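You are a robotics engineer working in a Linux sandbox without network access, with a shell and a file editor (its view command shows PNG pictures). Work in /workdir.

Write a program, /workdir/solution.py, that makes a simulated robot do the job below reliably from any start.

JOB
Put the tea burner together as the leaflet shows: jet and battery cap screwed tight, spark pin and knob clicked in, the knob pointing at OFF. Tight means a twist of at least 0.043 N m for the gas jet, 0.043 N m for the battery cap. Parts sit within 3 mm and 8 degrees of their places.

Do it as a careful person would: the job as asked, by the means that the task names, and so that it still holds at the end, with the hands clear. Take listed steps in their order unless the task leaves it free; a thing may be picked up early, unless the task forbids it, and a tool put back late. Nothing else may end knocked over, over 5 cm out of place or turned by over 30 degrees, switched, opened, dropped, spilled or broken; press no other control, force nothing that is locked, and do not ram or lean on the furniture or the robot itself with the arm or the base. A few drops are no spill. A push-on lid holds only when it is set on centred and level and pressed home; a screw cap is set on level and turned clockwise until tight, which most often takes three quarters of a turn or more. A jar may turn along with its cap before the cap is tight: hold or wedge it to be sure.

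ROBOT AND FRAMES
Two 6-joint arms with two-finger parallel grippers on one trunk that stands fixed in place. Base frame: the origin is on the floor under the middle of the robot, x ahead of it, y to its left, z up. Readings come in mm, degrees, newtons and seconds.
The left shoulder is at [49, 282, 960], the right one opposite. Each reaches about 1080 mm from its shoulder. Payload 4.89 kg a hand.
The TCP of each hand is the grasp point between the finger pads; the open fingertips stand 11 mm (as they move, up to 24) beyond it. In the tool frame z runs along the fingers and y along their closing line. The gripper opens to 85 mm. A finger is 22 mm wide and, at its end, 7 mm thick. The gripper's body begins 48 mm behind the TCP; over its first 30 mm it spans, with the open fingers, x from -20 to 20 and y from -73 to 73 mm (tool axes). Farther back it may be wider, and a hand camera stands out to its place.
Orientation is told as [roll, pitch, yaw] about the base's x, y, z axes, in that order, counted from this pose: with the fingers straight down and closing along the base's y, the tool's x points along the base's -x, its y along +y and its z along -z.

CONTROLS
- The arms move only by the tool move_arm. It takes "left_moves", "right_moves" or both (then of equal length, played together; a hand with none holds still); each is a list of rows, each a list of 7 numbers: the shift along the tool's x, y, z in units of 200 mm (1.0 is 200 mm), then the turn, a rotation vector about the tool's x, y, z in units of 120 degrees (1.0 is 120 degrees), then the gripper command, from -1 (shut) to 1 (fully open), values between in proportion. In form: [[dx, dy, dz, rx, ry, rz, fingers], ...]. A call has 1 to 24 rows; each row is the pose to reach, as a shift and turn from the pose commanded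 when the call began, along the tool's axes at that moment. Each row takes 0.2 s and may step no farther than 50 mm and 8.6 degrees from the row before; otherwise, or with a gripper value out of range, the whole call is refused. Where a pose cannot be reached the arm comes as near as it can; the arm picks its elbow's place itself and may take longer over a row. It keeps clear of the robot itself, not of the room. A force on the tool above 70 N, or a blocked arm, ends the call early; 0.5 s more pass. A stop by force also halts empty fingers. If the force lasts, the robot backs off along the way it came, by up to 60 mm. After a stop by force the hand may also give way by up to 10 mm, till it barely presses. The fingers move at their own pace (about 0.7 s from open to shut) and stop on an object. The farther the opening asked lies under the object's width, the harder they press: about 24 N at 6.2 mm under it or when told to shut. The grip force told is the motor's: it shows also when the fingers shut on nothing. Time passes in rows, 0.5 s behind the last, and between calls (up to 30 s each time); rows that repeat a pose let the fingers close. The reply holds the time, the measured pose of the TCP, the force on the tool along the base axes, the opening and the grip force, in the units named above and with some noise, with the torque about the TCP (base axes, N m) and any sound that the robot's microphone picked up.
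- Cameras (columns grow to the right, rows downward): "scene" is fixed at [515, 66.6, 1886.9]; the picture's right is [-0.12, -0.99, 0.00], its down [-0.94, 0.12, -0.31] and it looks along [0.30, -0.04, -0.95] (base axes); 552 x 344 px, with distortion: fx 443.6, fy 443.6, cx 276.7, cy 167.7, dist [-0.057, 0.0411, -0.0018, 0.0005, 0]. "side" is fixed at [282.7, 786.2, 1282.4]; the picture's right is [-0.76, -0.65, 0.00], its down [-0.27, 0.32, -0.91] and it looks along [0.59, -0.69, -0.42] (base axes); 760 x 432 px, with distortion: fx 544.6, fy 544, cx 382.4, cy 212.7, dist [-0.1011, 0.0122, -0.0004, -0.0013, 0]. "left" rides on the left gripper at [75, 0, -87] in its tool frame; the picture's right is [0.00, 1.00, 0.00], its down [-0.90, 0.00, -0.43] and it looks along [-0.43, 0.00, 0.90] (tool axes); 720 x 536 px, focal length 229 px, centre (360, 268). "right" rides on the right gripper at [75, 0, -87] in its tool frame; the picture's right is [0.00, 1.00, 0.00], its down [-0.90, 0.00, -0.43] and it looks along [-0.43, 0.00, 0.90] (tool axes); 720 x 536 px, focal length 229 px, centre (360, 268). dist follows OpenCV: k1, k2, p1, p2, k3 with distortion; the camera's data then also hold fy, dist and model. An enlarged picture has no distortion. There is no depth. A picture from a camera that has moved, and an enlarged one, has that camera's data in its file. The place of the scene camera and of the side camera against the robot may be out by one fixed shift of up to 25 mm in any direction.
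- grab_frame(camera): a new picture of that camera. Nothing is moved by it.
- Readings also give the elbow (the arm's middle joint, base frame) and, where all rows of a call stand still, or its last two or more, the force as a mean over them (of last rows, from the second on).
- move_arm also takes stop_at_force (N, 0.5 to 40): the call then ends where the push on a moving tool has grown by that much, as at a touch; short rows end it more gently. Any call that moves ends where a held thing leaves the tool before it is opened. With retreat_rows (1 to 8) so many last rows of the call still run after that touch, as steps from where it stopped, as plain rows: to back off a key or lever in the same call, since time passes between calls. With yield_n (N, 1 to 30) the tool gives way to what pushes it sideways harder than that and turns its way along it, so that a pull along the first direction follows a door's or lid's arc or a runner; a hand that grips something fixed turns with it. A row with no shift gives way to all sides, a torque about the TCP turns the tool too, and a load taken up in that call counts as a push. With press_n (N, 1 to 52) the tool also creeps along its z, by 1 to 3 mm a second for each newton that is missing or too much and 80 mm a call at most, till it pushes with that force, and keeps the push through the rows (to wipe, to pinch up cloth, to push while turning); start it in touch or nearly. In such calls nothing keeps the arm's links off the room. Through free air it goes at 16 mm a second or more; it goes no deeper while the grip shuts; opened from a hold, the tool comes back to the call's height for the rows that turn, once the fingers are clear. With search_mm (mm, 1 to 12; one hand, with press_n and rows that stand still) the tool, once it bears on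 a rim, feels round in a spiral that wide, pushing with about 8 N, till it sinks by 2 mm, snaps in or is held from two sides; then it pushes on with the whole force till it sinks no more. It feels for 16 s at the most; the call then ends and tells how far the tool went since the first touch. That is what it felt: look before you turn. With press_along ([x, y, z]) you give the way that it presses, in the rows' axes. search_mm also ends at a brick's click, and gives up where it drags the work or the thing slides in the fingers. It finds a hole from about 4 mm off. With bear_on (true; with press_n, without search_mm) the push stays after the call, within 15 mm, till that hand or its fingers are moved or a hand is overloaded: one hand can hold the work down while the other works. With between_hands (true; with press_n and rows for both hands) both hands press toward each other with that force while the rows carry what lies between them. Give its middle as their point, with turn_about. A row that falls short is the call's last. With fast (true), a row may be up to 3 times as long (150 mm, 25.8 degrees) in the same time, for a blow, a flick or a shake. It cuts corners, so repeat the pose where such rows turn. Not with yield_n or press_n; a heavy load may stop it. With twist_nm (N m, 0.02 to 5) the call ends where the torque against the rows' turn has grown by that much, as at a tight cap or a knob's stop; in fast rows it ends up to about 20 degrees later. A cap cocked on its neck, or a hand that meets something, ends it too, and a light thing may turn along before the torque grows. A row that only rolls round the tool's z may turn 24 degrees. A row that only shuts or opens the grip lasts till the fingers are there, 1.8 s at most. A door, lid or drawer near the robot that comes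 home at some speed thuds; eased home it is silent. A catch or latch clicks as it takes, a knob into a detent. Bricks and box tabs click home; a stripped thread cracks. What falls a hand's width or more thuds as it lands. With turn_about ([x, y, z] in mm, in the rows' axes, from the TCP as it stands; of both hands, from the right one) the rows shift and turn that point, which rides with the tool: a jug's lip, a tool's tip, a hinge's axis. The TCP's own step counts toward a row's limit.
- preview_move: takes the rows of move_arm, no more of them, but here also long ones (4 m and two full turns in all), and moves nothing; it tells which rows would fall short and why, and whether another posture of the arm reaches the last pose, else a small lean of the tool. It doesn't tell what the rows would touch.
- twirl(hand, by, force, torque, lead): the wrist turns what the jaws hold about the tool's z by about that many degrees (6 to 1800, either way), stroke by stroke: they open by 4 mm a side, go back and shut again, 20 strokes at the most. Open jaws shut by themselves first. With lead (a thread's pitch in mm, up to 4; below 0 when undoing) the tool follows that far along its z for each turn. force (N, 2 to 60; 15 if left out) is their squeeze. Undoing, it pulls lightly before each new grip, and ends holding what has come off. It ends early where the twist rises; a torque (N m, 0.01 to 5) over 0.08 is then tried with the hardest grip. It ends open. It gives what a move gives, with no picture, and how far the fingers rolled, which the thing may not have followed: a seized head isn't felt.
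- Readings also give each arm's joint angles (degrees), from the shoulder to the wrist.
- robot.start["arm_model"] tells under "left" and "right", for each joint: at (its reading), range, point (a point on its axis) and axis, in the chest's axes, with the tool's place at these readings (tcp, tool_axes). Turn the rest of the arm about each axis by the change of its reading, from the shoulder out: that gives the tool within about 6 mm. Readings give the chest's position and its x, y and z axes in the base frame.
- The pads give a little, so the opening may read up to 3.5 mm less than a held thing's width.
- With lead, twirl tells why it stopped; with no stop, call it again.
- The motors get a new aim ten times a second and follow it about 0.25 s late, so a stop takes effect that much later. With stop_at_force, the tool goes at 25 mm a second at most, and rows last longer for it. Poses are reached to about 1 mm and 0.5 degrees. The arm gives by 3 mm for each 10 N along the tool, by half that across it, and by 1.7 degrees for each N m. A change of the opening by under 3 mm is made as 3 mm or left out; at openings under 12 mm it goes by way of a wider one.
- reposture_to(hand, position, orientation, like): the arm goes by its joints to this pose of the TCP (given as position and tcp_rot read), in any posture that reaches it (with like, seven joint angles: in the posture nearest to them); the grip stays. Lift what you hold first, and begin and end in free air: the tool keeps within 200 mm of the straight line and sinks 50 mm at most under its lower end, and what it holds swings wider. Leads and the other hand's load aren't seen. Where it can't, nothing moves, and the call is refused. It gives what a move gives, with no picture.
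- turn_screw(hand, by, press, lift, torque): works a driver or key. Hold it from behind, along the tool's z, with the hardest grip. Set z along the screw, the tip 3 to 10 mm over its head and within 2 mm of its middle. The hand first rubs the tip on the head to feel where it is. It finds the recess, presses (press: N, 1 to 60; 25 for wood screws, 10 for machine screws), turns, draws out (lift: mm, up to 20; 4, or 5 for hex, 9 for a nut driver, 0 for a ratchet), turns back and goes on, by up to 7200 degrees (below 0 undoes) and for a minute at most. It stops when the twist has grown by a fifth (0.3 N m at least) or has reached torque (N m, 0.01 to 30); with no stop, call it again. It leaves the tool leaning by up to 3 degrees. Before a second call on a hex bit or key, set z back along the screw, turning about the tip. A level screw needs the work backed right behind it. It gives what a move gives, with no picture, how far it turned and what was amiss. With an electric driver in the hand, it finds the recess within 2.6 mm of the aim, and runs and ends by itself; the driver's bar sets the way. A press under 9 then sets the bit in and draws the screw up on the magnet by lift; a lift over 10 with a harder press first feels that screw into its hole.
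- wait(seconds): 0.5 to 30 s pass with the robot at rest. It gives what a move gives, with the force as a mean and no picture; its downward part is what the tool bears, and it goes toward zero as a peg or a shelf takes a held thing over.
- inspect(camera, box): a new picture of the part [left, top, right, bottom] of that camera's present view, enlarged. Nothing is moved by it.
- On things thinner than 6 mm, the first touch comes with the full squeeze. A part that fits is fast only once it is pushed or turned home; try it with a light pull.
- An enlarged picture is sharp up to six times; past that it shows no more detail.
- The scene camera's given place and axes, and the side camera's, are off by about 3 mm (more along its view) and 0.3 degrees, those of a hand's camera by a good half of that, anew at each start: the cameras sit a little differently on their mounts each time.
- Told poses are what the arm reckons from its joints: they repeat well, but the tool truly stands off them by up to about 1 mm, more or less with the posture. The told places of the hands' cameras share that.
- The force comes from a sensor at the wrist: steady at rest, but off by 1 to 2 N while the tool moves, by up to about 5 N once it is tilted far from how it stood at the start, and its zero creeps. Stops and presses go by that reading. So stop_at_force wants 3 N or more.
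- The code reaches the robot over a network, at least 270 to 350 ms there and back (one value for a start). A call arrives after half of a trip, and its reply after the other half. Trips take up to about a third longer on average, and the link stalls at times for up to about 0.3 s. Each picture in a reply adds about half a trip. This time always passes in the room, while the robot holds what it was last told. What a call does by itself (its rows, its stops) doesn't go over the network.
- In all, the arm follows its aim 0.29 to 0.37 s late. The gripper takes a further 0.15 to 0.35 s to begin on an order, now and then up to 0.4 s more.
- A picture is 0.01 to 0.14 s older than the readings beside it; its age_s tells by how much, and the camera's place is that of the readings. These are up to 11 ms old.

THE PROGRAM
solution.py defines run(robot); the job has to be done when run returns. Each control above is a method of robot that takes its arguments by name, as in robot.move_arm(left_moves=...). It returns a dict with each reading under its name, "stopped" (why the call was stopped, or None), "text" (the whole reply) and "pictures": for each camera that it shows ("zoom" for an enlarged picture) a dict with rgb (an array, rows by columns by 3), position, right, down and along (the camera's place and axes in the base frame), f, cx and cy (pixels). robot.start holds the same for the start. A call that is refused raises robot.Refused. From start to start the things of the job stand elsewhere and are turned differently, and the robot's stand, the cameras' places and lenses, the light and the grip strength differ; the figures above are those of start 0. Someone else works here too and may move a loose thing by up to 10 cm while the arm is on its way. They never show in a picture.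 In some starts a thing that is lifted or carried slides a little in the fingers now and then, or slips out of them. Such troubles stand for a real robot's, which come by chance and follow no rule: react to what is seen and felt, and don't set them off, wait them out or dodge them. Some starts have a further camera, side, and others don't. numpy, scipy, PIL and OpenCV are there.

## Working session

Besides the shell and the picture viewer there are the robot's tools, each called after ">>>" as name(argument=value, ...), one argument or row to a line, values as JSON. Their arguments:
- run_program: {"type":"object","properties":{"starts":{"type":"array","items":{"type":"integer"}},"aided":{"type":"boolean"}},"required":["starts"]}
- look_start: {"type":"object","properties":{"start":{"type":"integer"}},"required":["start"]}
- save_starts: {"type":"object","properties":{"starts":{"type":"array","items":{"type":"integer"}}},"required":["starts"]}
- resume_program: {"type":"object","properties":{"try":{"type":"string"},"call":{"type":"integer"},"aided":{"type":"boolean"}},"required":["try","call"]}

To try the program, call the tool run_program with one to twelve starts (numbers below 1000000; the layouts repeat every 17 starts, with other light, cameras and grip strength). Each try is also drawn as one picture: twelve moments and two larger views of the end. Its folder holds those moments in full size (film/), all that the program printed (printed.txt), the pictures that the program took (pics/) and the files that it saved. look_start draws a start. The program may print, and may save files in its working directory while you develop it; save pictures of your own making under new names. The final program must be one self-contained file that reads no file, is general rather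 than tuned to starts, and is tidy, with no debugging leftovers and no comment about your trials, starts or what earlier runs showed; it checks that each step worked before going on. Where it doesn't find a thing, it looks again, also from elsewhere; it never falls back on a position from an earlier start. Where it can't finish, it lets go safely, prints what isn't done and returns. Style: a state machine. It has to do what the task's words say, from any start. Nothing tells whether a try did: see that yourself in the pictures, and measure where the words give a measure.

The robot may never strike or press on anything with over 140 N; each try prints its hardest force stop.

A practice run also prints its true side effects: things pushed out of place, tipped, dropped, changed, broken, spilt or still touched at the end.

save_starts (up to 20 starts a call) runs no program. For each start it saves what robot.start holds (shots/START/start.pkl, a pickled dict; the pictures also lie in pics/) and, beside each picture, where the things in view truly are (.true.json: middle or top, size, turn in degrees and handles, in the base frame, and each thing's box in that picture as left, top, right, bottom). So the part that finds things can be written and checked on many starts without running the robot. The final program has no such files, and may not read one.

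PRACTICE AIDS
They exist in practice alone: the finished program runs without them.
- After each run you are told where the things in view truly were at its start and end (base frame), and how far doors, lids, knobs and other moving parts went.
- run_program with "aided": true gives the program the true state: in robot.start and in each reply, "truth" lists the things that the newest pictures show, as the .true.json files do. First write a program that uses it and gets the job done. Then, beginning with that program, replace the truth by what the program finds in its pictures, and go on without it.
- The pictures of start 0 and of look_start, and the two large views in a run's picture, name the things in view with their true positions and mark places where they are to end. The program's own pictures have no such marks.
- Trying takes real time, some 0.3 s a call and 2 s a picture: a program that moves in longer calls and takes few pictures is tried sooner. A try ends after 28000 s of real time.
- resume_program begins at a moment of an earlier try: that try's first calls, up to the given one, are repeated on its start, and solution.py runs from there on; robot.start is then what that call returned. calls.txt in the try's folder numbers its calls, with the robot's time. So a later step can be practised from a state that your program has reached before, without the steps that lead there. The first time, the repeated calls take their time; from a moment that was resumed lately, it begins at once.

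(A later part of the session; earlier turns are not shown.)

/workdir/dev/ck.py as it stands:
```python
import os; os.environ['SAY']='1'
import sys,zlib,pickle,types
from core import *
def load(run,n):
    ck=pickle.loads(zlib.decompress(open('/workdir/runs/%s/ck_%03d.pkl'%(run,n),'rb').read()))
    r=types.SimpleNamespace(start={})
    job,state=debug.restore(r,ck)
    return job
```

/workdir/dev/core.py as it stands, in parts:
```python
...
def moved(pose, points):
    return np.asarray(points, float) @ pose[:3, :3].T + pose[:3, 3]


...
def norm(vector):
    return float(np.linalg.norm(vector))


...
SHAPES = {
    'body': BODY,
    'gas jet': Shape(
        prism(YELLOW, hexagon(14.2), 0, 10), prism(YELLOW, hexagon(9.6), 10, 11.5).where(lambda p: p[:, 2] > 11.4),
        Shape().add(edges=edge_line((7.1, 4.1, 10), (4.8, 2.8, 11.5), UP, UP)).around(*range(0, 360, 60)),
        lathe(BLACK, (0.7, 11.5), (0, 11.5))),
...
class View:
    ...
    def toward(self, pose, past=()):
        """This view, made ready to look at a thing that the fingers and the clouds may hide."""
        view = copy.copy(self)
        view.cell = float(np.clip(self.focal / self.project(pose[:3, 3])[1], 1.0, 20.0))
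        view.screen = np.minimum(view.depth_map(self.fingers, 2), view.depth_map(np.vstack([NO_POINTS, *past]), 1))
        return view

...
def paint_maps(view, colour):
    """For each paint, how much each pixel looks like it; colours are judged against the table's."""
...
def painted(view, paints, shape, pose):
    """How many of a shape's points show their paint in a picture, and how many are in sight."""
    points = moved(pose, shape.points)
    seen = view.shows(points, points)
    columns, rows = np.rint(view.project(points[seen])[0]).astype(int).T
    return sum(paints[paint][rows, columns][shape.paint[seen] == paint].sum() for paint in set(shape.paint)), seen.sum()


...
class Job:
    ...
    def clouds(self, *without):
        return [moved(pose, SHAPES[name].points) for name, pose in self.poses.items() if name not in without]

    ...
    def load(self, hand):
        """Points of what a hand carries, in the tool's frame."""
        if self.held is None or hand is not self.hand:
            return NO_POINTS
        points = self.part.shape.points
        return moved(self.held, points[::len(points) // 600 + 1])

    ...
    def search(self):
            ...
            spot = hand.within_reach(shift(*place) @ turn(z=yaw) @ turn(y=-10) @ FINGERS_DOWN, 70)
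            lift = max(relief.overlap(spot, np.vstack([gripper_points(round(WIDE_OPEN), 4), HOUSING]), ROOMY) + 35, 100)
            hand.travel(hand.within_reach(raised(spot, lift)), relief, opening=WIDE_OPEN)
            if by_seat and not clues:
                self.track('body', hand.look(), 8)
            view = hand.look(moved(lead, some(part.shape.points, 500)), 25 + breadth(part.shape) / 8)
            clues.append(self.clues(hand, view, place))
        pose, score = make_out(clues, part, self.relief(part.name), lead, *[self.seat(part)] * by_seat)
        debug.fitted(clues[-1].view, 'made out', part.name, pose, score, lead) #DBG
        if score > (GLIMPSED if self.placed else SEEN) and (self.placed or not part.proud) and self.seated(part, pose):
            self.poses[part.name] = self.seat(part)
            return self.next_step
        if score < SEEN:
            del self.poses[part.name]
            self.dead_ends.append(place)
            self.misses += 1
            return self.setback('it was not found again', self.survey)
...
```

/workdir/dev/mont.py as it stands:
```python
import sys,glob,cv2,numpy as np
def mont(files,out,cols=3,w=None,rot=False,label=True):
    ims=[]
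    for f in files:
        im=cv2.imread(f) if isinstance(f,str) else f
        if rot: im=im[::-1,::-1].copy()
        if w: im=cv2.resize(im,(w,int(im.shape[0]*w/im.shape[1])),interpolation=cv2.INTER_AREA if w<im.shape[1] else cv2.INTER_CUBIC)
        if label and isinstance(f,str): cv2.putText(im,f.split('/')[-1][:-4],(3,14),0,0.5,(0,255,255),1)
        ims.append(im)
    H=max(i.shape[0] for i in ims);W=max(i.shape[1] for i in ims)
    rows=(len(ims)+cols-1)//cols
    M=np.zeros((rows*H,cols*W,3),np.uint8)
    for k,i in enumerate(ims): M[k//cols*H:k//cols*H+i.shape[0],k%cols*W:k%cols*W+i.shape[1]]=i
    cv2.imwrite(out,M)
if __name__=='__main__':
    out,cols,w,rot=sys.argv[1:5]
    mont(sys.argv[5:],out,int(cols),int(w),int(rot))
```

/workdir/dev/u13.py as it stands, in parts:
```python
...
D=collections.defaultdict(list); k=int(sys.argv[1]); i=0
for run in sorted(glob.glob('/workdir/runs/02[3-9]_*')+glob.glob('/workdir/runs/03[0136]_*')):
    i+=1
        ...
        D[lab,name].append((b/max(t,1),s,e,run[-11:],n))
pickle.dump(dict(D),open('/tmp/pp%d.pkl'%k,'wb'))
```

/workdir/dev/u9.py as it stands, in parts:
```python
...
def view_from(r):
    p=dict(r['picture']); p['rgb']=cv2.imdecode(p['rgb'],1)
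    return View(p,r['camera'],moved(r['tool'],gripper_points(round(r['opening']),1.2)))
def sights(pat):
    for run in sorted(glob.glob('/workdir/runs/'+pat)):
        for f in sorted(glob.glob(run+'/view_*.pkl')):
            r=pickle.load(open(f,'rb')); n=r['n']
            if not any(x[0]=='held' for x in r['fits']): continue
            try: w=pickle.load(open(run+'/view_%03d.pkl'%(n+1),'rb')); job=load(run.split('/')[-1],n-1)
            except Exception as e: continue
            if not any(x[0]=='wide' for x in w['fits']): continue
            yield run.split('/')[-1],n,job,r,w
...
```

>>> run_program(
  starts=[224,225,226,227,228,229,230,231,232,233,234,235],
)

```text
start 224: the program ran to its end; ended at 572 s after 256 calls; force stops 0; side effects: none; picture: runs/041_start224/film.png
truly, at the start (base frame, mm): tea burner body middle [892.0, 58.0, 785.0], turned -90.0 degrees; drip ring middle [967.0, -253.0, 748.0], turned -110.0 degrees; burner cup middle [747.0, -209.0, 756.0], turned -82.0 degrees; flame ring middle [766.0, -326.0, 748.0], turned -15.0 degrees; burner cap middle [834.0, -224.0, 746.0], turned -94.0 degrees; pan support middle [998.0, 361.0, 772.0], turned -81.0 degrees; tea pan trivet middle [774.0, 398.0, 750.0], turned -157.0 degrees; knob collar middle [779.0, -460.0, 744.0], turned -38.0 degrees; battery middle [710.0, 172.0, 765.0], turned 14.0 degrees; gas jet middle [738.0, -119.0, 746.0], turned 43.0 degrees; spark pin middle [733.0, 288.0, 745.0], turned 174.0 degrees; gas knob middle [941.0, 224.0, 753.0], turned 130.0 degrees; battery cap middle [845.0, 229.0, 752.0], turned 16.0 degrees; parts block middle [737.0, 253.0, 751.0], turned -74.0 degrees
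truly, at the end (base frame, mm): tea burner body middle [892.0, 58.0, 785.0], turned -90.0 degrees; drip ring middle [913.0, 58.0, 818.0], turned -90.0 degrees; burner cup middle [914.0, 57.0, 830.0], turned -22.0 degrees; flame ring middle [914.0, 57.0, 848.0], turned 0.0 degrees; burner cap middle [914.0, 57.0, 856.0], turned -79.0 degrees; pan support middle [915.0, 58.0, 842.0], turned -90.0 degrees; tea pan trivet middle [916.0, 57.0, 877.0], turned 180.0 degrees; knob collar middle [781.0, -1.0, 814.0], turned -8.0 degrees; battery middle [781.0, 123.0, 807.0], turned 14.0 degrees; gas jet middle [914.0, 58.0, 829.0], turned 59.0 degrees; spark pin middle [950.0, 58.0, 831.0], turned 148.0 degrees; gas knob middle [781.0, -2.0, 832.0], turned -89.0 degrees; battery cap middle [781.0, 123.0, 826.0], turned -134.0 degrees
The tea burner is put together.
64 ring: not where had be / 84 pin: no grip on is fr

start 225: the program ran to its end; ended at 563 s after 252 calls; force stops 0; side effects: none; picture: runs/041_start225/film.png
truly, at the start (base frame, mm): tea burner body middle [876.0, -74.0, 785.0], turned -92.0 degrees; drip ring middle [974.0, -521.0, 748.0], turned 70.0 degrees; burner cup middle [956.0, -364.0, 756.0], turned 106.0 degrees; flame ring middle [744.0, -331.0, 748.0], turned 17.0 degrees; burner cap middle [854.0, -265.0, 746.0], turned -88.0 degrees; pan support middle [960.0, 335.0, 772.0], turned 55.0 degrees; tea pan trivet middle [768.0, 324.0, 750.0], turned 173.0 degrees; knob collar middle [714.0, -420.0, 744.0], turned 141.0 degrees; battery middle [744.0, 77.0, 765.0], turned 66.0 degrees; gas jet middle [792.0, -238.0, 746.0], turned -129.0 degrees; spark pin middle [784.0, 131.0, 745.0], turned -113.0 degrees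; gas knob middle [1063.0, 151.0, 753.0], turned -48.0 degrees; battery cap middle [924.0, 152.0, 752.0], turned 8.0 degrees; parts block middle [767.0, 167.0, 751.0], turned -99.0 degrees
truly, at the end (base frame, mm): tea burner body middle [875.0, -74.0, 785.0], turned -93.0 degrees; drip ring middle [897.0, -75.0, 818.0], turned -92.0 degrees; burner cup middle [898.0, -75.0, 830.0], turned 118.0 degrees; flame ring middle [899.0, -76.0, 848.0], turned 44.0 degrees; burner cap middle [899.0, -76.0, 856.0], turned -90.0 degrees; pan support middle [898.0, -76.0, 842.0], turned -3.0 degrees; tea pan trivet middle [897.0, -76.0, 877.0], turned 177.0 degrees; knob collar middle [761.0, -129.0, 814.0], turned 169.0 degrees; battery middle [767.0, -4.0, 807.0], turned 109.0 degrees; spark pin middle [933.0, -77.0, 831.0], turned 133.0 degrees; gas knob middle [762.0, -128.0, 832.0], turned -96.0 degrees; battery cap middle [768.0, -3.0, 826.0], turned 156.0 degrees
The tea burner is put together.
80 pin: no grip on is fr

start 226: the program ran to its end; ended at 565 s after 258 calls; force stops 0; side effects: none; picture: runs/041_start226/film.png
truly, at the start (base frame, mm): tea burner body middle [888.0, -100.0, 785.0], turned -90.0 degrees; drip ring middle [978.0, -436.0, 748.0], turned -10.0 degrees; burner cup middle [813.0, -498.0, 756.0], turned 117.0 degrees; flame ring middle [942.0, -288.0, 748.0], turned -65.0 degrees; burner cap middle [832.0, -367.0, 746.0], turned 9.0 degrees; pan support middle [1102.0, 149.0, 772.0], turned -127.0 degrees; tea pan trivet middle [851.0, 278.0, 750.0], turned -9.0 degrees; knob collar middle [721.0, -483.0, 744.0], turned 131.0 degrees; battery middle [693.0, -7.0, 765.0], turned -22.0 degrees; gas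 jet middle [701.0, -249.0, 746.0], turned 133.0 degrees; spark pin middle [780.0, 66.0, 745.0], turned -101.0 degrees; gas knob middle [945.0, 87.0, 753.0], turned 78.0 degrees; battery cap middle [900.0, 152.0, 752.0], turned 69.0 degrees; parts block middle [751.0, 95.0, 751.0], turned -71.0 degrees
truly, at the end (base frame, mm): tea burner body middle [888.0, -100.0, 785.0], turned -90.0 degrees; drip ring middle [909.0, -100.0, 818.0], turned -91.0 degrees; burner cup middle [910.0, -100.0, 830.0], turned 147.0 degrees; flame ring middle [911.0, -100.0, 848.0], turned -96.0 degrees; burner cap middle [911.0, -101.0, 856.0], turned 24.0 degrees; pan support middle [909.0, -100.0, 842.0], turned 180.0 degrees; tea pan trivet middle [909.0, -100.0, 877.0], turned 0.0 degrees; knob collar middle [777.0, -160.0, 814.0], turned 160.0 degrees; battery middle [777.0, -35.0, 807.0], turned -37.0 degrees; gas jet middle [910.0, -100.0, 829.0], turned -150.0 degrees; spark pin middle [946.0, -100.0, 831.0], turned -167.0 degrees; gas knob middle [777.0, -160.0, 832.0], turned -90.0 degrees; battery cap middle [777.0, -35.0, 826.0], turned -142.0 degrees
The tea burner is put together.
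74 pin: no grip on is fr

start 227: the program ran to its end; ended at 559 s after 241 calls; force stops 0; side effects: none; picture: runs/041_start227/film.png
truly, at the start (base frame, mm): tea burner body middle [854.0, -104.0, 785.0], turned -95.0 degrees; drip ring middle [1027.0, -475.0, 748.0], turned 171.0 degrees; burner cup middle [850.0, -304.0, 756.0], turned 41.0 degrees; flame ring middle [719.0, -368.0, 748.0], turned -61.0 degrees; burner cap middle [848.0, -503.0, 746.0], turned -130.0 degrees; pan support middle [915.0, 335.0, 772.0], turned 8.0 degrees; tea pan trivet middle [717.0, 237.0, 750.0], turned 79.0 degrees; knob collar middle [734.0, -281.0, 744.0], turned 85.0 degrees; battery middle [661.0, 39.0, 765.0], turned -6.0 degrees; gas jet middle [649.0, -329.0, 746.0], turned 5.0 degrees; spark pin middle [797.0, 87.0, 745.0], turned -156.0 degrees; gas knob middle [964.0, 87.0, 753.0], turned -65.0 degrees; battery cap middle [877.0, 152.0, 752.0], turned 45.0 degrees; parts block middle [737.0, 113.0, 751.0], turned -119.0 degrees
truly, at the end (base frame, mm): tea burner body middle [854.0, -105.0, 785.0], turned -95.0 degrees; drip ring middle [876.0, -107.0, 818.0], turned -94.0 degrees; burner cup middle [876.0, -107.0, 830.0], turned 51.0 degrees; flame ring middle [877.0, -107.0, 848.0], turned -51.0 degrees; burner cap middle [876.0, -107.0, 856.0], turned -104.0 degrees; pan support middle [877.0, -106.0, 842.0], turned -5.0 degrees; tea pan trivet middle [877.0, -105.0, 877.0], turned -5.0 degrees; knob collar middle [738.0, -155.0, 814.0], turned 51.0 degrees; battery middle [749.0, -30.0, 807.0], turned -11.0 degrees; gas jet middle [876.0, -106.0, 829.0], turned -170.0 degrees; spark pin middle [912.0, -109.0, 830.0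], turned -174.0 degrees; gas knob middle [739.0, -155.0, 832.0], turned -95.0 degrees; battery cap middle [749.0, -31.0, 826.0], turned -174.0 degrees
The tea burner is put together.
58 pin: no grip on is fr / 207 cap: not where had be

start 228: the program ran to its end; ended at 520 s after 245 calls; force stops 0; side effects: none; picture: runs/041_start228/film.png
truly, at the start (base frame, mm): tea burner body middle [882.0, -7.0, 785.0], turned -91.0 degrees; drip ring middle [1025.0, -364.0, 748.0], turned -176.0 degrees; burner cup middle [821.0, -379.0, 756.0], turned 19.0 degrees; flame ring middle [874.0, -215.0, 748.0], turned -39.0 degrees; burner cap middle [762.0, -279.0, 746.0], turned -86.0 degrees; pan support middle [1012.0, 349.0, 772.0], turned 92.0 degrees; tea pan trivet middle [832.0, 386.0, 750.0], turned 30.0 degrees; knob collar middle [792.0, -525.0, 744.0], turned 171.0 degrees; battery middle [695.0, 29.0, 765.0], turned 83.0 degrees; gas jet middle [762.0, -165.0, 746.0], turned -78.0 degrees; spark pin middle [850.0, 208.0, 745.0], turned -107.0 degrees; gas knob middle [963.0, 167.0, 753.0], turned 12.0 degrees; battery cap middle [897.0, 185.0, 752.0], turned 112.0 degrees; parts block middle [789.0, 199.0, 751.0], turned -86.0 degrees
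truly, at the end (base frame, mm): tea burner body middle [881.0, -7.0, 785.0], turned -90.0 degrees; drip ring middle [903.0, -8.0, 818.0], turned -90.0 degrees; burner cup middle [903.0, -8.0, 830.0], turned 48.0 degrees; flame ring middle [903.0, -8.0, 848.0], turned -10.0 degrees; burner cap middle [903.0, -8.0, 856.0], turned -71.0 degrees; pan support middle [904.0, -8.0, 842.0], turned 89.0 degrees; tea pan trivet middle [905.0, -8.0, 877.0], turned -1.0 degrees; knob collar middle [770.0, -66.0, 814.0], turned -159.0 degrees; battery middle [771.0, 58.0, 807.0], turned 83.0 degrees; gas jet middle [904.0, -7.0, 829.0], turned -76.0 degrees; gas knob middle [770.0, -66.0, 832.0], turned -89.0 degrees; battery cap middle [771.0, 59.0, 826.0], turned -114.0 degrees
The tea burner is put together.
74 pin: no grip on is fr

start 229: the program ran to its end; ended at 502 s after 237 calls; force stops 0; side effects: none; picture: runs/041_start229/film.png
truly, at the start (base frame, mm): tea burner body middle [855.0, -52.0, 785.0], turned -86.0 degrees; drip ring middle [775.0, -433.0, 748.0], turned 172.0 degrees; burner cup middle [972.0, -324.0, 756.0], turned 150.0 degrees; flame ring middle [921.0, -420.0, 748.0], turned 39.0 degrees; burner cap middle [810.0, -249.0, 746.0], turned -72.0 degrees; pan support middle [1074.0, 327.0, 772.0], turned 179.0 degrees; tea pan trivet middle [807.0, 308.0, 750.0], turned 111.0 degrees; knob collar middle [715.0, -306.0, 744.0], turned -154.0 degrees; battery middle [663.0, -22.0, 765.0], turned 58.0 degrees; gas jet middle [655.0, -306.0, 746.0], turned 168.0 degrees; spark pin middle [788.0, 123.0, 745.0], turned 142.0 degrees; gas knob middle [1008.0, 140.0, 753.0], turned -58.0 degrees; battery cap middle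 [866.0, 151.0, 752.0], turned -100.0 degrees; parts block middle [720.0, 140.0, 751.0], turned -94.0 degrees
truly, at the end (base frame, mm): tea burner body middle [855.0, -52.0, 785.0], turned -86.0 degrees; drip ring middle [877.0, -51.0, 818.0], turned -86.0 degrees; burner cup middle [877.0, -51.0, 830.0], turned 169.0 degrees; flame ring middle [877.0, -51.0, 848.0], turned 73.0 degrees; burner cap middle [876.0, -51.0, 856.0], turned -53.0 degrees; pan support middle [877.0, -52.0, 842.0], turned -176.0 degrees; tea pan trivet middle [878.0, -52.0, 877.0], turned 94.0 degrees; knob collar middle [748.0, -120.0, 814.0], turned -135.0 degrees; battery middle [739.0, 6.0, 807.0], turned 62.0 degrees; gas jet middle [877.0, -51.0, 829.0], turned -116.0 degrees; spark pin middle [913.0, -48.0, 830.0], turned 150.0 degrees; gas knob middle [748.0, -119.0, 832.0], turned -86.0 degrees; battery cap middle [740.0, 5.0, 826.0], turned 54.0 degrees
The tea burner is put together.

start 230: the program ran to its end; ended at 522 s after 235 calls; force stops 0; side effects: none; picture: runs/041_start230/film.png
truly, at the start (base frame, mm): tea burner body middle [862.0, -16.0, 785.0], turned -96.0 degrees; drip ring middle [975.0, -369.0, 748.0], turned -179.0 degrees; burner cup middle [975.0, -208.0, 756.0], turned 102.0 degrees; flame ring middle [644.0, -270.0, 748.0], turned 116.0 degrees; burner cap middle [805.0, -270.0, 746.0], turned 33.0 degrees; pan support middle [924.0, 433.0, 772.0], turned 141.0 degrees; tea pan trivet middle [706.0, 344.0, 750.0], turned 67.0 degrees; knob collar middle [817.0, -491.0, 744.0], turned -38.0 degrees; battery middle [648.0, 117.0, 765.0], turned -122.0 degrees; gas jet middle [716.0, -261.0, 746.0], turned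 21.0 degrees; spark pin middle [747.0, 176.0, 745.0], turned -108.0 degrees; gas knob middle [874.0, 173.0, 753.0], turned 174.0 degrees; battery cap middle [848.0, 246.0, 752.0], turned -142.0 degrees; parts block middle [685.0, 193.0, 751.0], turned -83.0 degrees
truly, at the end (base frame, mm): tea burner body middle [862.0, -17.0, 785.0], turned -96.0 degrees; drip ring middle [884.0, -20.0, 818.0], turned -96.0 degrees; burner cup middle [885.0, -19.0, 830.0], turned 96.0 degrees; flame ring middle [885.0, -19.0, 848.0], turned 140.0 degrees; burner cap middle [885.0, -18.0, 856.0], turned 57.0 degrees; pan support middle [885.0, -20.0, 842.0], turned 174.0 degrees; tea pan trivet middle [886.0, -20.0, 877.0], turned 84.0 degrees; knob collar middle [745.0, -65.0, 814.0], turned 1.0 degrees; battery middle [759.0, 60.0, 807.0], turned -128.0 degrees; gas jet middle [884.0, -19.0, 829.0], turned 114.0 degrees; spark pin middle [920.0, -23.0, 830.0], turned 162.0 degrees; gas knob middle [746.0, -64.0, 832.0], turned -96.0 degrees; battery cap middle [759.0, 60.0, 826.0], turned 3.0 degrees
The tea burner is put together.

start 231: the program ran to its end; ended at 569 s after 231 calls; force stops 0; side effects: none; picture: runs/041_start231/film.png
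truly, at the start (base frame, mm): tea burner body middle [841.0, -125.0, 785.0], turned -93.0 degrees; drip ring middle [896.0, -484.0, 748.0], turned -5.0 degrees; burner cup middle [956.0, -309.0, 756.0], turned 138.0 degrees; flame ring middle [677.0, -314.0, 748.0], turned 142.0 degrees; burner cap middle [770.0, -377.0, 746.0], turned 159.0 degrees; pan support middle [885.0, 232.0, 772.0], turned -155.0 degrees; tea pan trivet middle [655.0, 231.0, 750.0], turned -67.0 degrees; knob collar middle [756.0, -512.0, 744.0], turned -156.0 degrees; battery middle [642.0, 13.0, 765.0], turned -60.0 degrees; gas jet middle [647.0, -213.0, 746.0], turned 151.0 degrees; spark pin middle [694.0, 134.0, 745.0], turned 23.0 degrees; gas knob middle [950.0, 66.0, 753.0], turned -33.0 degrees; battery cap middle [886.0, 75.0, 752.0], turned 148.0 degrees; parts block middle [702.0, 91.0, 751.0], turned -96.0 degrees
truly, at the end (base frame, mm): tea burner body middle [840.0, -125.0, 785.0], turned -94.0 degrees; drip ring middle [862.0, -127.0, 818.0], turned -94.0 degrees; burner cup middle [863.0, -127.0, 830.0], turned 105.0 degrees; flame ring middle [863.0, -126.0, 848.0], turned 154.0 degrees; burner cap middle [863.0, -127.0, 856.0], turned 170.0 degrees; pan support middle [862.0, -127.0, 842.0], turned 176.0 degrees; tea pan trivet middle [861.0, -127.0, 877.0], turned 176.0 degrees; knob collar middle [726.0, -178.0, 814.0], turned -129.0 degrees; battery middle [734.0, -53.0, 807.0], turned -78.0 degrees; gas jet middle [863.0, -127.0, 829.0], turned -109.0 degrees; spark pin middle [899.0, -129.0, 831.0], turned 175.0 degrees; gas knob middle [726.0, -178.0, 832.0], turned -93.0 degrees; battery cap middle [734.0, -53.0, 826.0], turned -65.0 degrees
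The tea burner is put together.
11 jet: not where had be

start 232: the program ran to its end; ended at 1022 s after 305 calls; force stops 0; side effects: none; picture: runs/041_start232/film.png
truly, at the start (base frame, mm): tea burner body middle [845.0, -99.0, 785.0], turned -87.0 degrees; drip ring middle [901.0, -468.0, 748.0], turned 85.0 degrees; burner cup middle [746.0, -293.0, 756.0], turned -15.0 degrees; flame ring middle [725.0, -478.0, 748.0], turned -28.0 degrees; burner cap middle [885.0, -307.0, 746.0], turned -88.0 degrees; pan support middle [863.0, 255.0, 772.0], turned 3.0 degrees; tea pan trivet middle [682.0, 225.0, 750.0], turned -123.0 degrees; knob collar middle [709.0, -571.0, 744.0], turned -168.0 degrees; battery middle [712.0, 110.0, 765.0], turned -10.0 degrees; gas jet middle [754.0, -379.0, 746.0], turned 147.0 degrees; spark pin middle [737.0, 111.0, 745.0], turned 75.0 degrees; gas knob middle [1049.0, 66.0, 753.0], turned -161.0 degrees; battery cap middle [822.0, 108.0, 752.0], turned -134.0 degrees; parts block middle [705.0, 78.0, 751.0], turned -93.0 degrees
truly, at the end (base frame, mm): tea burner body middle [844.0, -100.0, 785.0], turned -88.0 degrees; drip ring middle [867.0, -98.0, 818.0], turned -88.0 degrees; burner cup middle [867.0, -98.0, 830.0], turned 2.0 degrees; flame ring middle [867.0, -98.0, 848.0], turned 5.0 degrees; burner cap middle [867.0, -98.0, 856.0], turned -71.0 degrees; pan support middle [863.0, 255.0, 772.0], turned 3.0 degrees; tea pan trivet middle [682.0, 225.0, 750.0], turned -123.0 degrees; knob collar middle [709.0, -571.0, 744.0], turned -168.0 degrees; battery middle [672.0, 144.0, 765.0], turned -11.0 degrees; gas jet middle [867.0, -99.0, 829.0], turned -43.0 degrees; spark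 pin middle [903.0, -97.0, 830.0], turned 171.0 degrees; gas knob middle [1049.0, 66.0, 753.0], turned -161.0 degrees; battery cap middle [822.0, 108.0, 752.0], turned -134.0 degrees
Stopped at the pan support: it was not where it had been. Not done: pan support, trivet, knob collar, gas knob, battery, battery cap.
59 pin: no grip on is fr / 69 pin: no grip on is fr / 79 pin: no grip on is fr / 91 pin: not where had be / 164 support: not where had be / 172 support: not where had be / 184 support: not where had be / 196 support: not where had be / 208 support: not where had be / 220 support: not where had be / 232 support: not where had be / 244 support: not where had be / 256 support: not where had be / 268 support: not where had be / 280 support: not where had be / 292 support: not where had be / 304 support: not where had be

start 233: the program ran to its end; ended at 467 s after 209 calls; force stops 0; side effects: none; picture: runs/041_start233/film.png
truly, at the start (base frame, mm): tea burner body middle [857.0, -69.0, 785.0], turned -94.0 degrees; drip ring middle [870.0, -437.0, 748.0], turned -43.0 degrees; burner cup middle [947.0, -272.0, 756.0], turned -141.0 degrees; flame ring middle [791.0, -262.0, 748.0], turned -178.0 degrees; burner cap middle [697.0, -300.0, 746.0], turned -59.0 degrees; pan support middle [976.0, 346.0, 772.0], turned 126.0 degrees; tea pan trivet middle [780.0, 354.0, 750.0], turned 108.0 degrees; knob collar middle [698.0, -430.0, 744.0], turned 77.0 degrees; battery middle [676.0, -27.0, 765.0], turned -93.0 degrees; gas jet middle [660.0, -228.0, 746.0], turned -51.0 degrees; spark pin middle [768.0, 189.0, 745.0], turned 81.0 degrees; gas knob middle [968.0, 153.0, 753.0], turned -2.0 degrees; battery cap middle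 [905.0, 117.0, 752.0], turned 34.0 degrees; parts block middle [725.0, 130.0, 751.0], turned -90.0 degrees
truly, at the end (base frame, mm): tea burner body middle [857.0, -69.0, 785.0], turned -94.0 degrees; drip ring middle [879.0, -71.0, 818.0], turned -94.0 degrees; burner cup middle [879.0, -70.0, 830.0], turned -130.0 degrees; flame ring middle [879.0, -70.0, 848.0], turned -167.0 degrees; burner cap middle [879.0, -70.0, 856.0], turned -49.0 degrees; pan support middle [880.0, -70.0, 842.0], turned 176.0 degrees; tea pan trivet middle [881.0, -70.0, 877.0], turned 86.0 degrees; knob collar middle [743.0, -121.0, 814.0], turned 103.0 degrees; battery middle [751.0, 4.0, 807.0], turned -82.0 degrees; gas jet middle [880.0, -70.0, 829.0], turned 146.0 degrees; spark pin middle [916.0, -73.0, 830.0], turned 175.0 degrees; gas knob middle [743.0, -121.0, 832.0], turned -94.0 degrees; battery cap middle [752.0, 4.0, 826.0], turned 180.0 degrees
The tea burner is put together.

start 234: the program ran to its end; ended at 493 s after 227 calls; force stops 0; side effects: none; picture: runs/041_start234/film.png
truly, at the start (base frame, mm): tea burner body middle [858.0, -20.0, 785.0], turned -93.0 degrees; drip ring middle [1041.0, -381.0, 748.0], turned 166.0 degrees; burner cup middle [783.0, -239.0, 756.0], turned -155.0 degrees; flame ring middle [786.0, -347.0, 748.0], turned 13.0 degrees; burner cap middle [893.0, -203.0, 746.0], turned 95.0 degrees; pan support middle [874.0, 352.0, 772.0], turned 166.0 degrees; tea pan trivet middle [688.0, 341.0, 750.0], turned 81.0 degrees; knob collar middle [863.0, -466.0, 744.0], turned -69.0 degrees; battery middle [654.0, 105.0, 765.0], turned -110.0 degrees; gas jet middle [676.0, -2.0, 746.0], turned 124.0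 degrees; spark pin middle [765.0, 195.0, 774.0], turned -86.0 degrees; gas knob middle [982.0, 202.0, 753.0], turned -80.0 degrees; battery cap middle [850.0, 170.0, 752.0], turned -29.0 degrees; parts block middle [740.0, 193.0, 751.0], turned -86.0 degrees
truly, at the end (base frame, mm): tea burner body middle [858.0, -20.0, 785.0], turned -93.0 degrees; drip ring middle [880.0, -22.0, 818.0], turned -92.0 degrees; burner cup middle [881.0, -21.0, 830.0], turned -127.0 degrees; flame ring middle [881.0, -22.0, 848.0], turned 39.0 degrees; burner cap middle [881.0, -22.0, 856.0], turned 62.0 degrees; pan support middle [881.0, -21.0, 842.0], turned 178.0 degrees; tea pan trivet middle [881.0, -20.0, 877.0], turned 88.0 degrees; knob collar middle [744.0, -75.0, 814.0], turned -40.0 degrees; battery middle [750.0, 50.0, 807.0], turned -113.0 degrees; gas jet middle [880.0, -21.0, 829.0], turned -123.0 degrees; spark pin middle [917.0, -23.0, 831.0], turned -110.0 degrees; gas knob middle [745.0, -75.0, 832.0], turned -93.0 degrees; battery cap middle [750.0, 50.0, 826.0], turned 118.0 degrees
The tea burner is put together.

start 235: the program ran to its end; ended at 593 s after 263 calls; force stops 0; side effects: none; picture: runs/041_start235/film.png
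truly, at the start (base frame, mm): tea burner body middle [859.0, -174.0, 785.0], turned -89.0 degrees; drip ring middle [1018.0, -501.0, 748.0], turned -138.0 degrees; burner cup middle [816.0, -350.0, 756.0], turned -134.0 degrees; flame ring middle [692.0, -495.0, 748.0], turned -143.0 degrees; burner cap middle [829.0, -445.0, 746.0], turned -94.0 degrees; pan support middle [927.0, 235.0, 772.0], turned -82.0 degrees; tea pan trivet middle [697.0, 191.0, 750.0], turned -93.0 degrees; knob collar middle [794.0, -564.0, 744.0], turned -28.0 degrees; battery middle [681.0, -25.0, 765.0], turned 43.0 degrees; gas jet middle [692.0, -424.0, 746.0], turned 103.0 degrees; spark pin middle [852.0, 57.0, 745.0], turned 158.0 degrees; gas knob middle [984.0, -13.0, 753.0], turned 41.0 degrees; battery cap middle [871.0, -10.0, 752.0], turned -176.0 degrees; parts block middle [799.0, 79.0, 751.0], turned -106.0 degrees
truly, at the end (base frame, mm): tea burner body middle [859.0, -174.0, 785.0], turned -89.0 degrees; drip ring middle [880.0, -174.0, 818.0], turned -88.0 degrees; burner cup middle [881.0, -174.0, 830.0], turned -73.0 degrees; flame ring middle [881.0, -174.0, 848.0], turned -126.0 degrees; burner cap middle [881.0, -174.0, 856.0], turned -84.0 degrees; pan support middle [882.0, -174.0, 842.0], turned -88.0 degrees; tea pan trivet middle [882.0, -174.0, 877.0], turned -179.0 degrees; knob collar middle [749.0, -237.0, 814.0], turned -12.0 degrees; battery middle [746.0, -112.0, 807.0], turned 45.0 degrees; gas jet middle [881.0, -174.0, 829.0], turned -104.0 degrees; gas knob middle [750.0, -237.0, 832.0], turned -88.0 degrees; battery cap middle [746.0, -112.0, 826.0], turned 80.0 degrees
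The tea burner is put together.
58 pin: no grip on is fr / 115 cap: slipped out of t
```

```bash
cd /workdir/dev; R=../runs/041_start232; grep -E "pan support" $R/log.txt | grep -E "SEEN|MADE|LEAD|PLAN" | cut -c1-190 | head -9; grep -hE "SEEN (pan support|trivet)" ../runs/041_*/log.txt ../runs/03[0137]_*/log.txt | sed -E 's/.*SEEN ([a-z]*).*\] ([0-9.]+) moved.*/\1 \2/' | sort | awk '{printf "%s ",($1!=p?"\n"$1": ":"") $2; p=$1}'; python mont.py /tmp/m.png 2 720 0 $R/fit_164.jpg $R/fit_172.jpg
```

```text
162 383.8 PLAN pan support 1.70 left final w 45.50 61.50 pick [823.9 213.9 816.3 | yaw 138.3 tilt 162.0] spare 198 roll 38 place [823.5 -140.4 886.8 | yaw 137.7 tilt 162.0] spare 39 roll 14
164 387.6 SEEN pan support [864.1 255.2 737.9 | yaw 93.3 tilt 0.0] 0.38 moved [-2.3, -1.6, 0.0] turn [0.0, 0.0, 90.0]
170 409.6 PLAN pan support 1.70 left final w 45.50 61.50 pick [822.2 213.3 816.3 | yaw 138.4 tilt 162.0] spare 199 roll 38 place [823.5 -140.4 886.8 | yaw 137.7 tilt 162.0] spare 39 roll 14
172 412.4 SEEN pan support [864.0 255.1 737.9 | yaw 92.8 tilt 0.0] 0.32 moved [-0.6, -1.1, 0.0] turn [0.0, 0.0, 89.4]
176 419.1 LEAD pan support [864.3 256.4 738.3 | yaw 93.1 tilt 0.6]
181 453.9 MADE OUT pan support [863.6 255.6 740.5 | yaw 93.3 tilt 0.4] 0.44 moved [-0.7, -0.8, 2.2] turn [0.2, -0.7, 0.3]
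182 453.9 PLAN pan support 1.70 left final w 45.50 61.50 pick [821.1 212.6 816.3 | yaw 138.3 tilt 162.0] spare 200 roll 38 place [823.5 -140.4 886.8 | yaw 137.7 tilt 162.0] spare 39 roll 14
184 467.5 SEEN pan support [864.3 255.3 737.9 | yaw -177.2 tilt 0.0] 0.33 moved [0.8, -0.1, 0.0] turn [0.0, 0.0, 89.5]
188 474.1 LEAD pan support [866.0 257.8 739.2 | yaw -176.9 tilt 1.8]

pan: 0.31 0.31 0.32 0.32 0.32 0.32 0.33 0.33 0.33 0.34 0.34 0.37 0.38 0.38 0.41 0.42 0.43 0.43 0.45 0.45 0.45 0.45 0.46 0.48 0.49 0.49 0.50 0.50 0.51 0.51 0.51 0.52 0.52 0.52 0.56 0.57 0.58 0.62 
trivet: 0.47 0.51 0.52 0.54 0.54 0.55 0.55 0.55 0.55 0.55 0.55 0.56 0.57 0.57 0.58 0.58 0.58 0.59 0.59 0.60 0.61 0.62 0.63 0.64 0.65 0.65 
```

View /tmp/m.png

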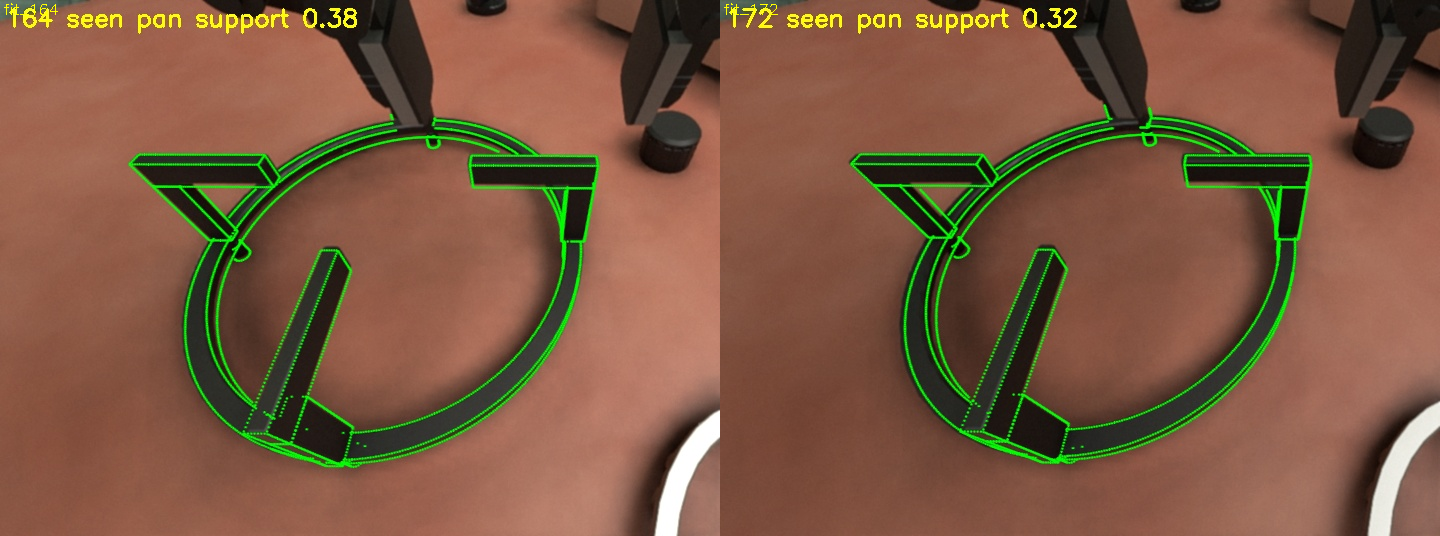

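```bash
cd /workdir/dev; grep -h " TABLE " ../runs/0[234]*/log.txt | awk '{print $4}' | sort -n | awk '{a[NR]=$1} END{print NR,a[1],a[2],a[3],a[int(NR*.1)],a[int(NR/2)],a[int(NR*.9)],a[NR-1],a[NR]}'; grep -B2 " TABLE " ../runs/041_start23[23]/log.txt | cut -c1-260
cat > u14.py <<'P'
from u9 import *
import collections
D=[]; k=int(sys.argv[1]); i=0
for run in sorted(glob.glob('/workdir/runs/02[3-9]_*')+glob.glob('/workdir/runs/03[0137]_*')+glob.glob('/workdir/runs/041_*')):
    i+=1
    if i%2!=k: continue
    for f in sorted(glob.glob(run+'/view_*.pkl')):
        r=pickle.load(open(f,'rb')); n=r['n']; F=[x for x in r['fits'] if x[0] in('seen','check','held','slid','made out')]
        if not F: continue
        job=None
        for m in range(n,n-9,-1):
            try: job=load(run.split('/')[-1],m); break
            except Exception: pass
        if job is None or not job.colours: continue
        lab,name,p,s,before=F[-1]; v=view_from(r).toward(p,job.clouds(name))
        b,t=painted(v,paint_maps(v,job.colours[r['hand']]),SHAPES[name],p)
        T=r['truth'].get({'trivet':'tea pan trivet','block':'parts block'}.get(name,name)); e=norm(moved(p,SHAPES[name].middle)-T['centre']) if T else -1
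        D.append((lab.replace('slid','held'),name,s,b/max(t,1),e,run[13:],n))
pickle.dump(D,open('/tmp/pp%d.pkl'%k,'wb'))
P
(OMP_NUM_THREADS=1 python u14.py 0 & OMP_NUM_THREADS=1 python u14.py 1; wait); python - <<'P'
import pickle,numpy as np
D=sum((pickle.load(open('/tmp/pp%d.pkl'%k,'rb')) for k in(0,1)),[])
for lab in('seen','held','check','made out'):
    print(lab,' '.join('%s %.2f/%.2f'%(n.split()[-1][:4],*np.percentile([d[2] for d in D if d[:2]==(lab,n) and d[3]>.45] or [0],[0,50])) for n in sorted({d[1] for d in D})))
for d in sorted(D,key=lambda d:(d[1],d[2])):
    if d[0]=='seen' and (d[2]<0.45 or d[3]<0.55 or d[4]>4) and not(d[1]=='pan support' and d[3]>.7): print('%s s%.2f p%.2f e%d'%(d[1].split()[-1],*d[2:5]),end='; ')
print('\nsupport',[(round(d[2],2),round(float(d[3]),2)) for d in sorted(D,key=lambda d:d[2]) if d[:2]==('seen','pan support')][:24:2])
P
```

```text
51 -2.12 -1.42 -1.02 -0.92 -0.52 True 0.28 0.58
../runs/041_start232/log.txt-  6  25.3     > r 9 {'fast': True} [820.1, -619.1, 803.5] [0.3, 0.1, 0.1] F [-0.4, 0.3, -0.3] T [-0.03, -0.04, 0.0] w 0.00 35.80 
../runs/041_start232/log.txt-  7  29.8     > r 24 {'stop_at_force': 4} [820.6, -620.0, 762.3] [-0.2, 0.2, 0.1] F [-0.1, 0.1, 1.1] T [0.0, -0.03, 0.01] w 0.00 35.50 stopped in row 18 (right hand): the force on the tool changed by as much as was asked; the comma
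../runs/041_start232/log.txt:  7  29.8 TABLE -2.12 [820.0 -620.0 764.4 | yaw 180.0 tilt 180.0]
--
../runs/041_start233/log.txt-  6  21.6     > r 8 {'fast': True} [740.9, -540.8, 804.2] [0.2, -0.1, 0.1] F [-0.7, 0.1, -0.4] T [-0.01, -0.07, 0.02] w 0.00 22.10 
../runs/041_start233/log.txt-  7  25.9     > r 24 {'stop_at_force': 4} [740.0, -540.8, 763.8] [-0.3, 0.0, 0.1] F [-0.5, 0.6, 0.8] T [-0.07, -0.07, -0.01] w 0.00 22.00 stopped in row 17 (right hand): the force on the tool changed by as much as was asked; the co
../runs/041_start233/log.txt:  7  25.9 TABLE -0.62 [740.0 -540.0 764.4 | yaw 180.0 tilt 180.0]
seen batt 0.67/0.82 cap 0.60/0.79 bloc 0.54/0.84 cap 0.65/0.77 cup 0.33/0.68 ring 0.06/0.65 ring 0.59/0.72 jet 0.41/0.81 knob 0.63/0.82 coll 0.54/0.69 supp 0.31/0.47 pin 0.73/0.84 triv 0.47/0.57
held batt 0.79/0.84 cap 0.78/0.85 bloc 0.00/0.00 cap 0.74/0.84 cup 0.58/0.67 ring 0.26/0.68 ring 0.74/0.82 jet 0.39/0.89 knob 0.63/0.81 coll 0.73/0.81 supp 0.47/0.56 pin 0.70/0.81 triv 0.50/0.60
check batt 0.86/0.91 cap 0.77/0.81 bloc 0.00/0.00 cap 0.70/0.85 cup 0.57/0.68 ring 0.62/0.70 ring 0.76/0.84 jet 0.74/0.86 knob 0.66/0.88 coll 0.82/0.89 supp 0.50/0.59 pin 0.49/0.77 triv 0.57/0.66
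made out batt 0.69/0.81 cap 0.59/0.70 bloc 0.00/0.00 cap 0.69/0.80 cup 0.17/0.67 ring 0.03/0.56 ring 0.75/0.82 jet 0.39/0.72 knob 0.60/0.75 coll 0.71/0.76 supp 0.41/0.46 pin 0.28/0.67 triv 0.22/0.47
cap s0.02 p0.00 e-1; cup s0.04 p0.05 e53; cup s0.33 p0.96 e98; cup s0.34 p0.83 e106; ring s0.05 p0.41 e-1; ring s0.05 p0.34 e-1; ring s0.06 p0.47 e54; jet s0.01 p0.00 e78; jet s0.01 p0.00 e-1; jet s0.41 p0.69 e1; jet s0.80 p0.89 e5; jet s0.85 p0.89 e4; knob s0.20 p0.05 e63; collar s0.01 p0.00 e93; support s0.05 p0.10 e78; support s0.08 p0.20 e50; pin s0.01 p0.00 e-1; pin s0.22 p0.00 e-1; pin s0.77 p0.55 e0; trivet s0.04 p0.04 e94; trivet s0.47 p0.51 e0; trivet s0.51 p0.54 e0; trivet s0.52 p0.50 e-1; trivet s0.54 p0.47 e0; trivet s0.54 p0.48 e0; trivet s0.54 p0.47 e0; trivet s0.55 p0.52 e1; trivet s0.55 p0.51 e1; trivet s0.55 p0.52 e0; trivet s0.55 p0.55 e-1; trivet s0.55 p0.47 e1; trivet s0.55 p0.53 e-1; trivet s0.55 p0.53 e0; trivet s0.55 p0.55 e-1; trivet s0.56 p0.47 e-1; trivet s0.56 p0.39 e1; trivet s0.56 p0.52 e1; trivet s0.57 p0.50 e1; trivet s0.57 p0.49 e0; trivet s0.57 p0.53 e0; trivet s0.57 p0.51 e2; trivet s0.57 p0.50 e-1; trivet s0.57 p0.49 e1; trivet s0.57 p0.53 e1; trivet s0.58 p0.48 e0; trivet s0.58 p0.50 e-1; trivet s0.58 p0.52 e1; trivet s0.59 p0.52 e0; trivet s0.59 p0.50 e-1; trivet s0.59 p0.50 e1; trivet s0.60 p0.48 e0; trivet s0.60 p0.52 e1; trivet s0.60 p0.54 e1; trivet s0.61 p0.50 e-1; trivet s0.62 p0.49 e0; trivet s0.63 p0.52 e-1; trivet s0.64 p0.50 e-1; trivet s0.64 p0.50 e0; trivet s0.65 p0.50 e-1; trivet s0.65 p0.48 e-1; 
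support [(0.05, 0.1), (0.31, 0.88), (0.32, 0.92), (0.32, 0.87), (0.33, 0.81), (0.33, 0.91), (0.34, 0.79), (0.37, 0.89), (0.38, 0.83), (0.41, 0.92), (0.42, 0.85), (0.43, 0.88)]
```

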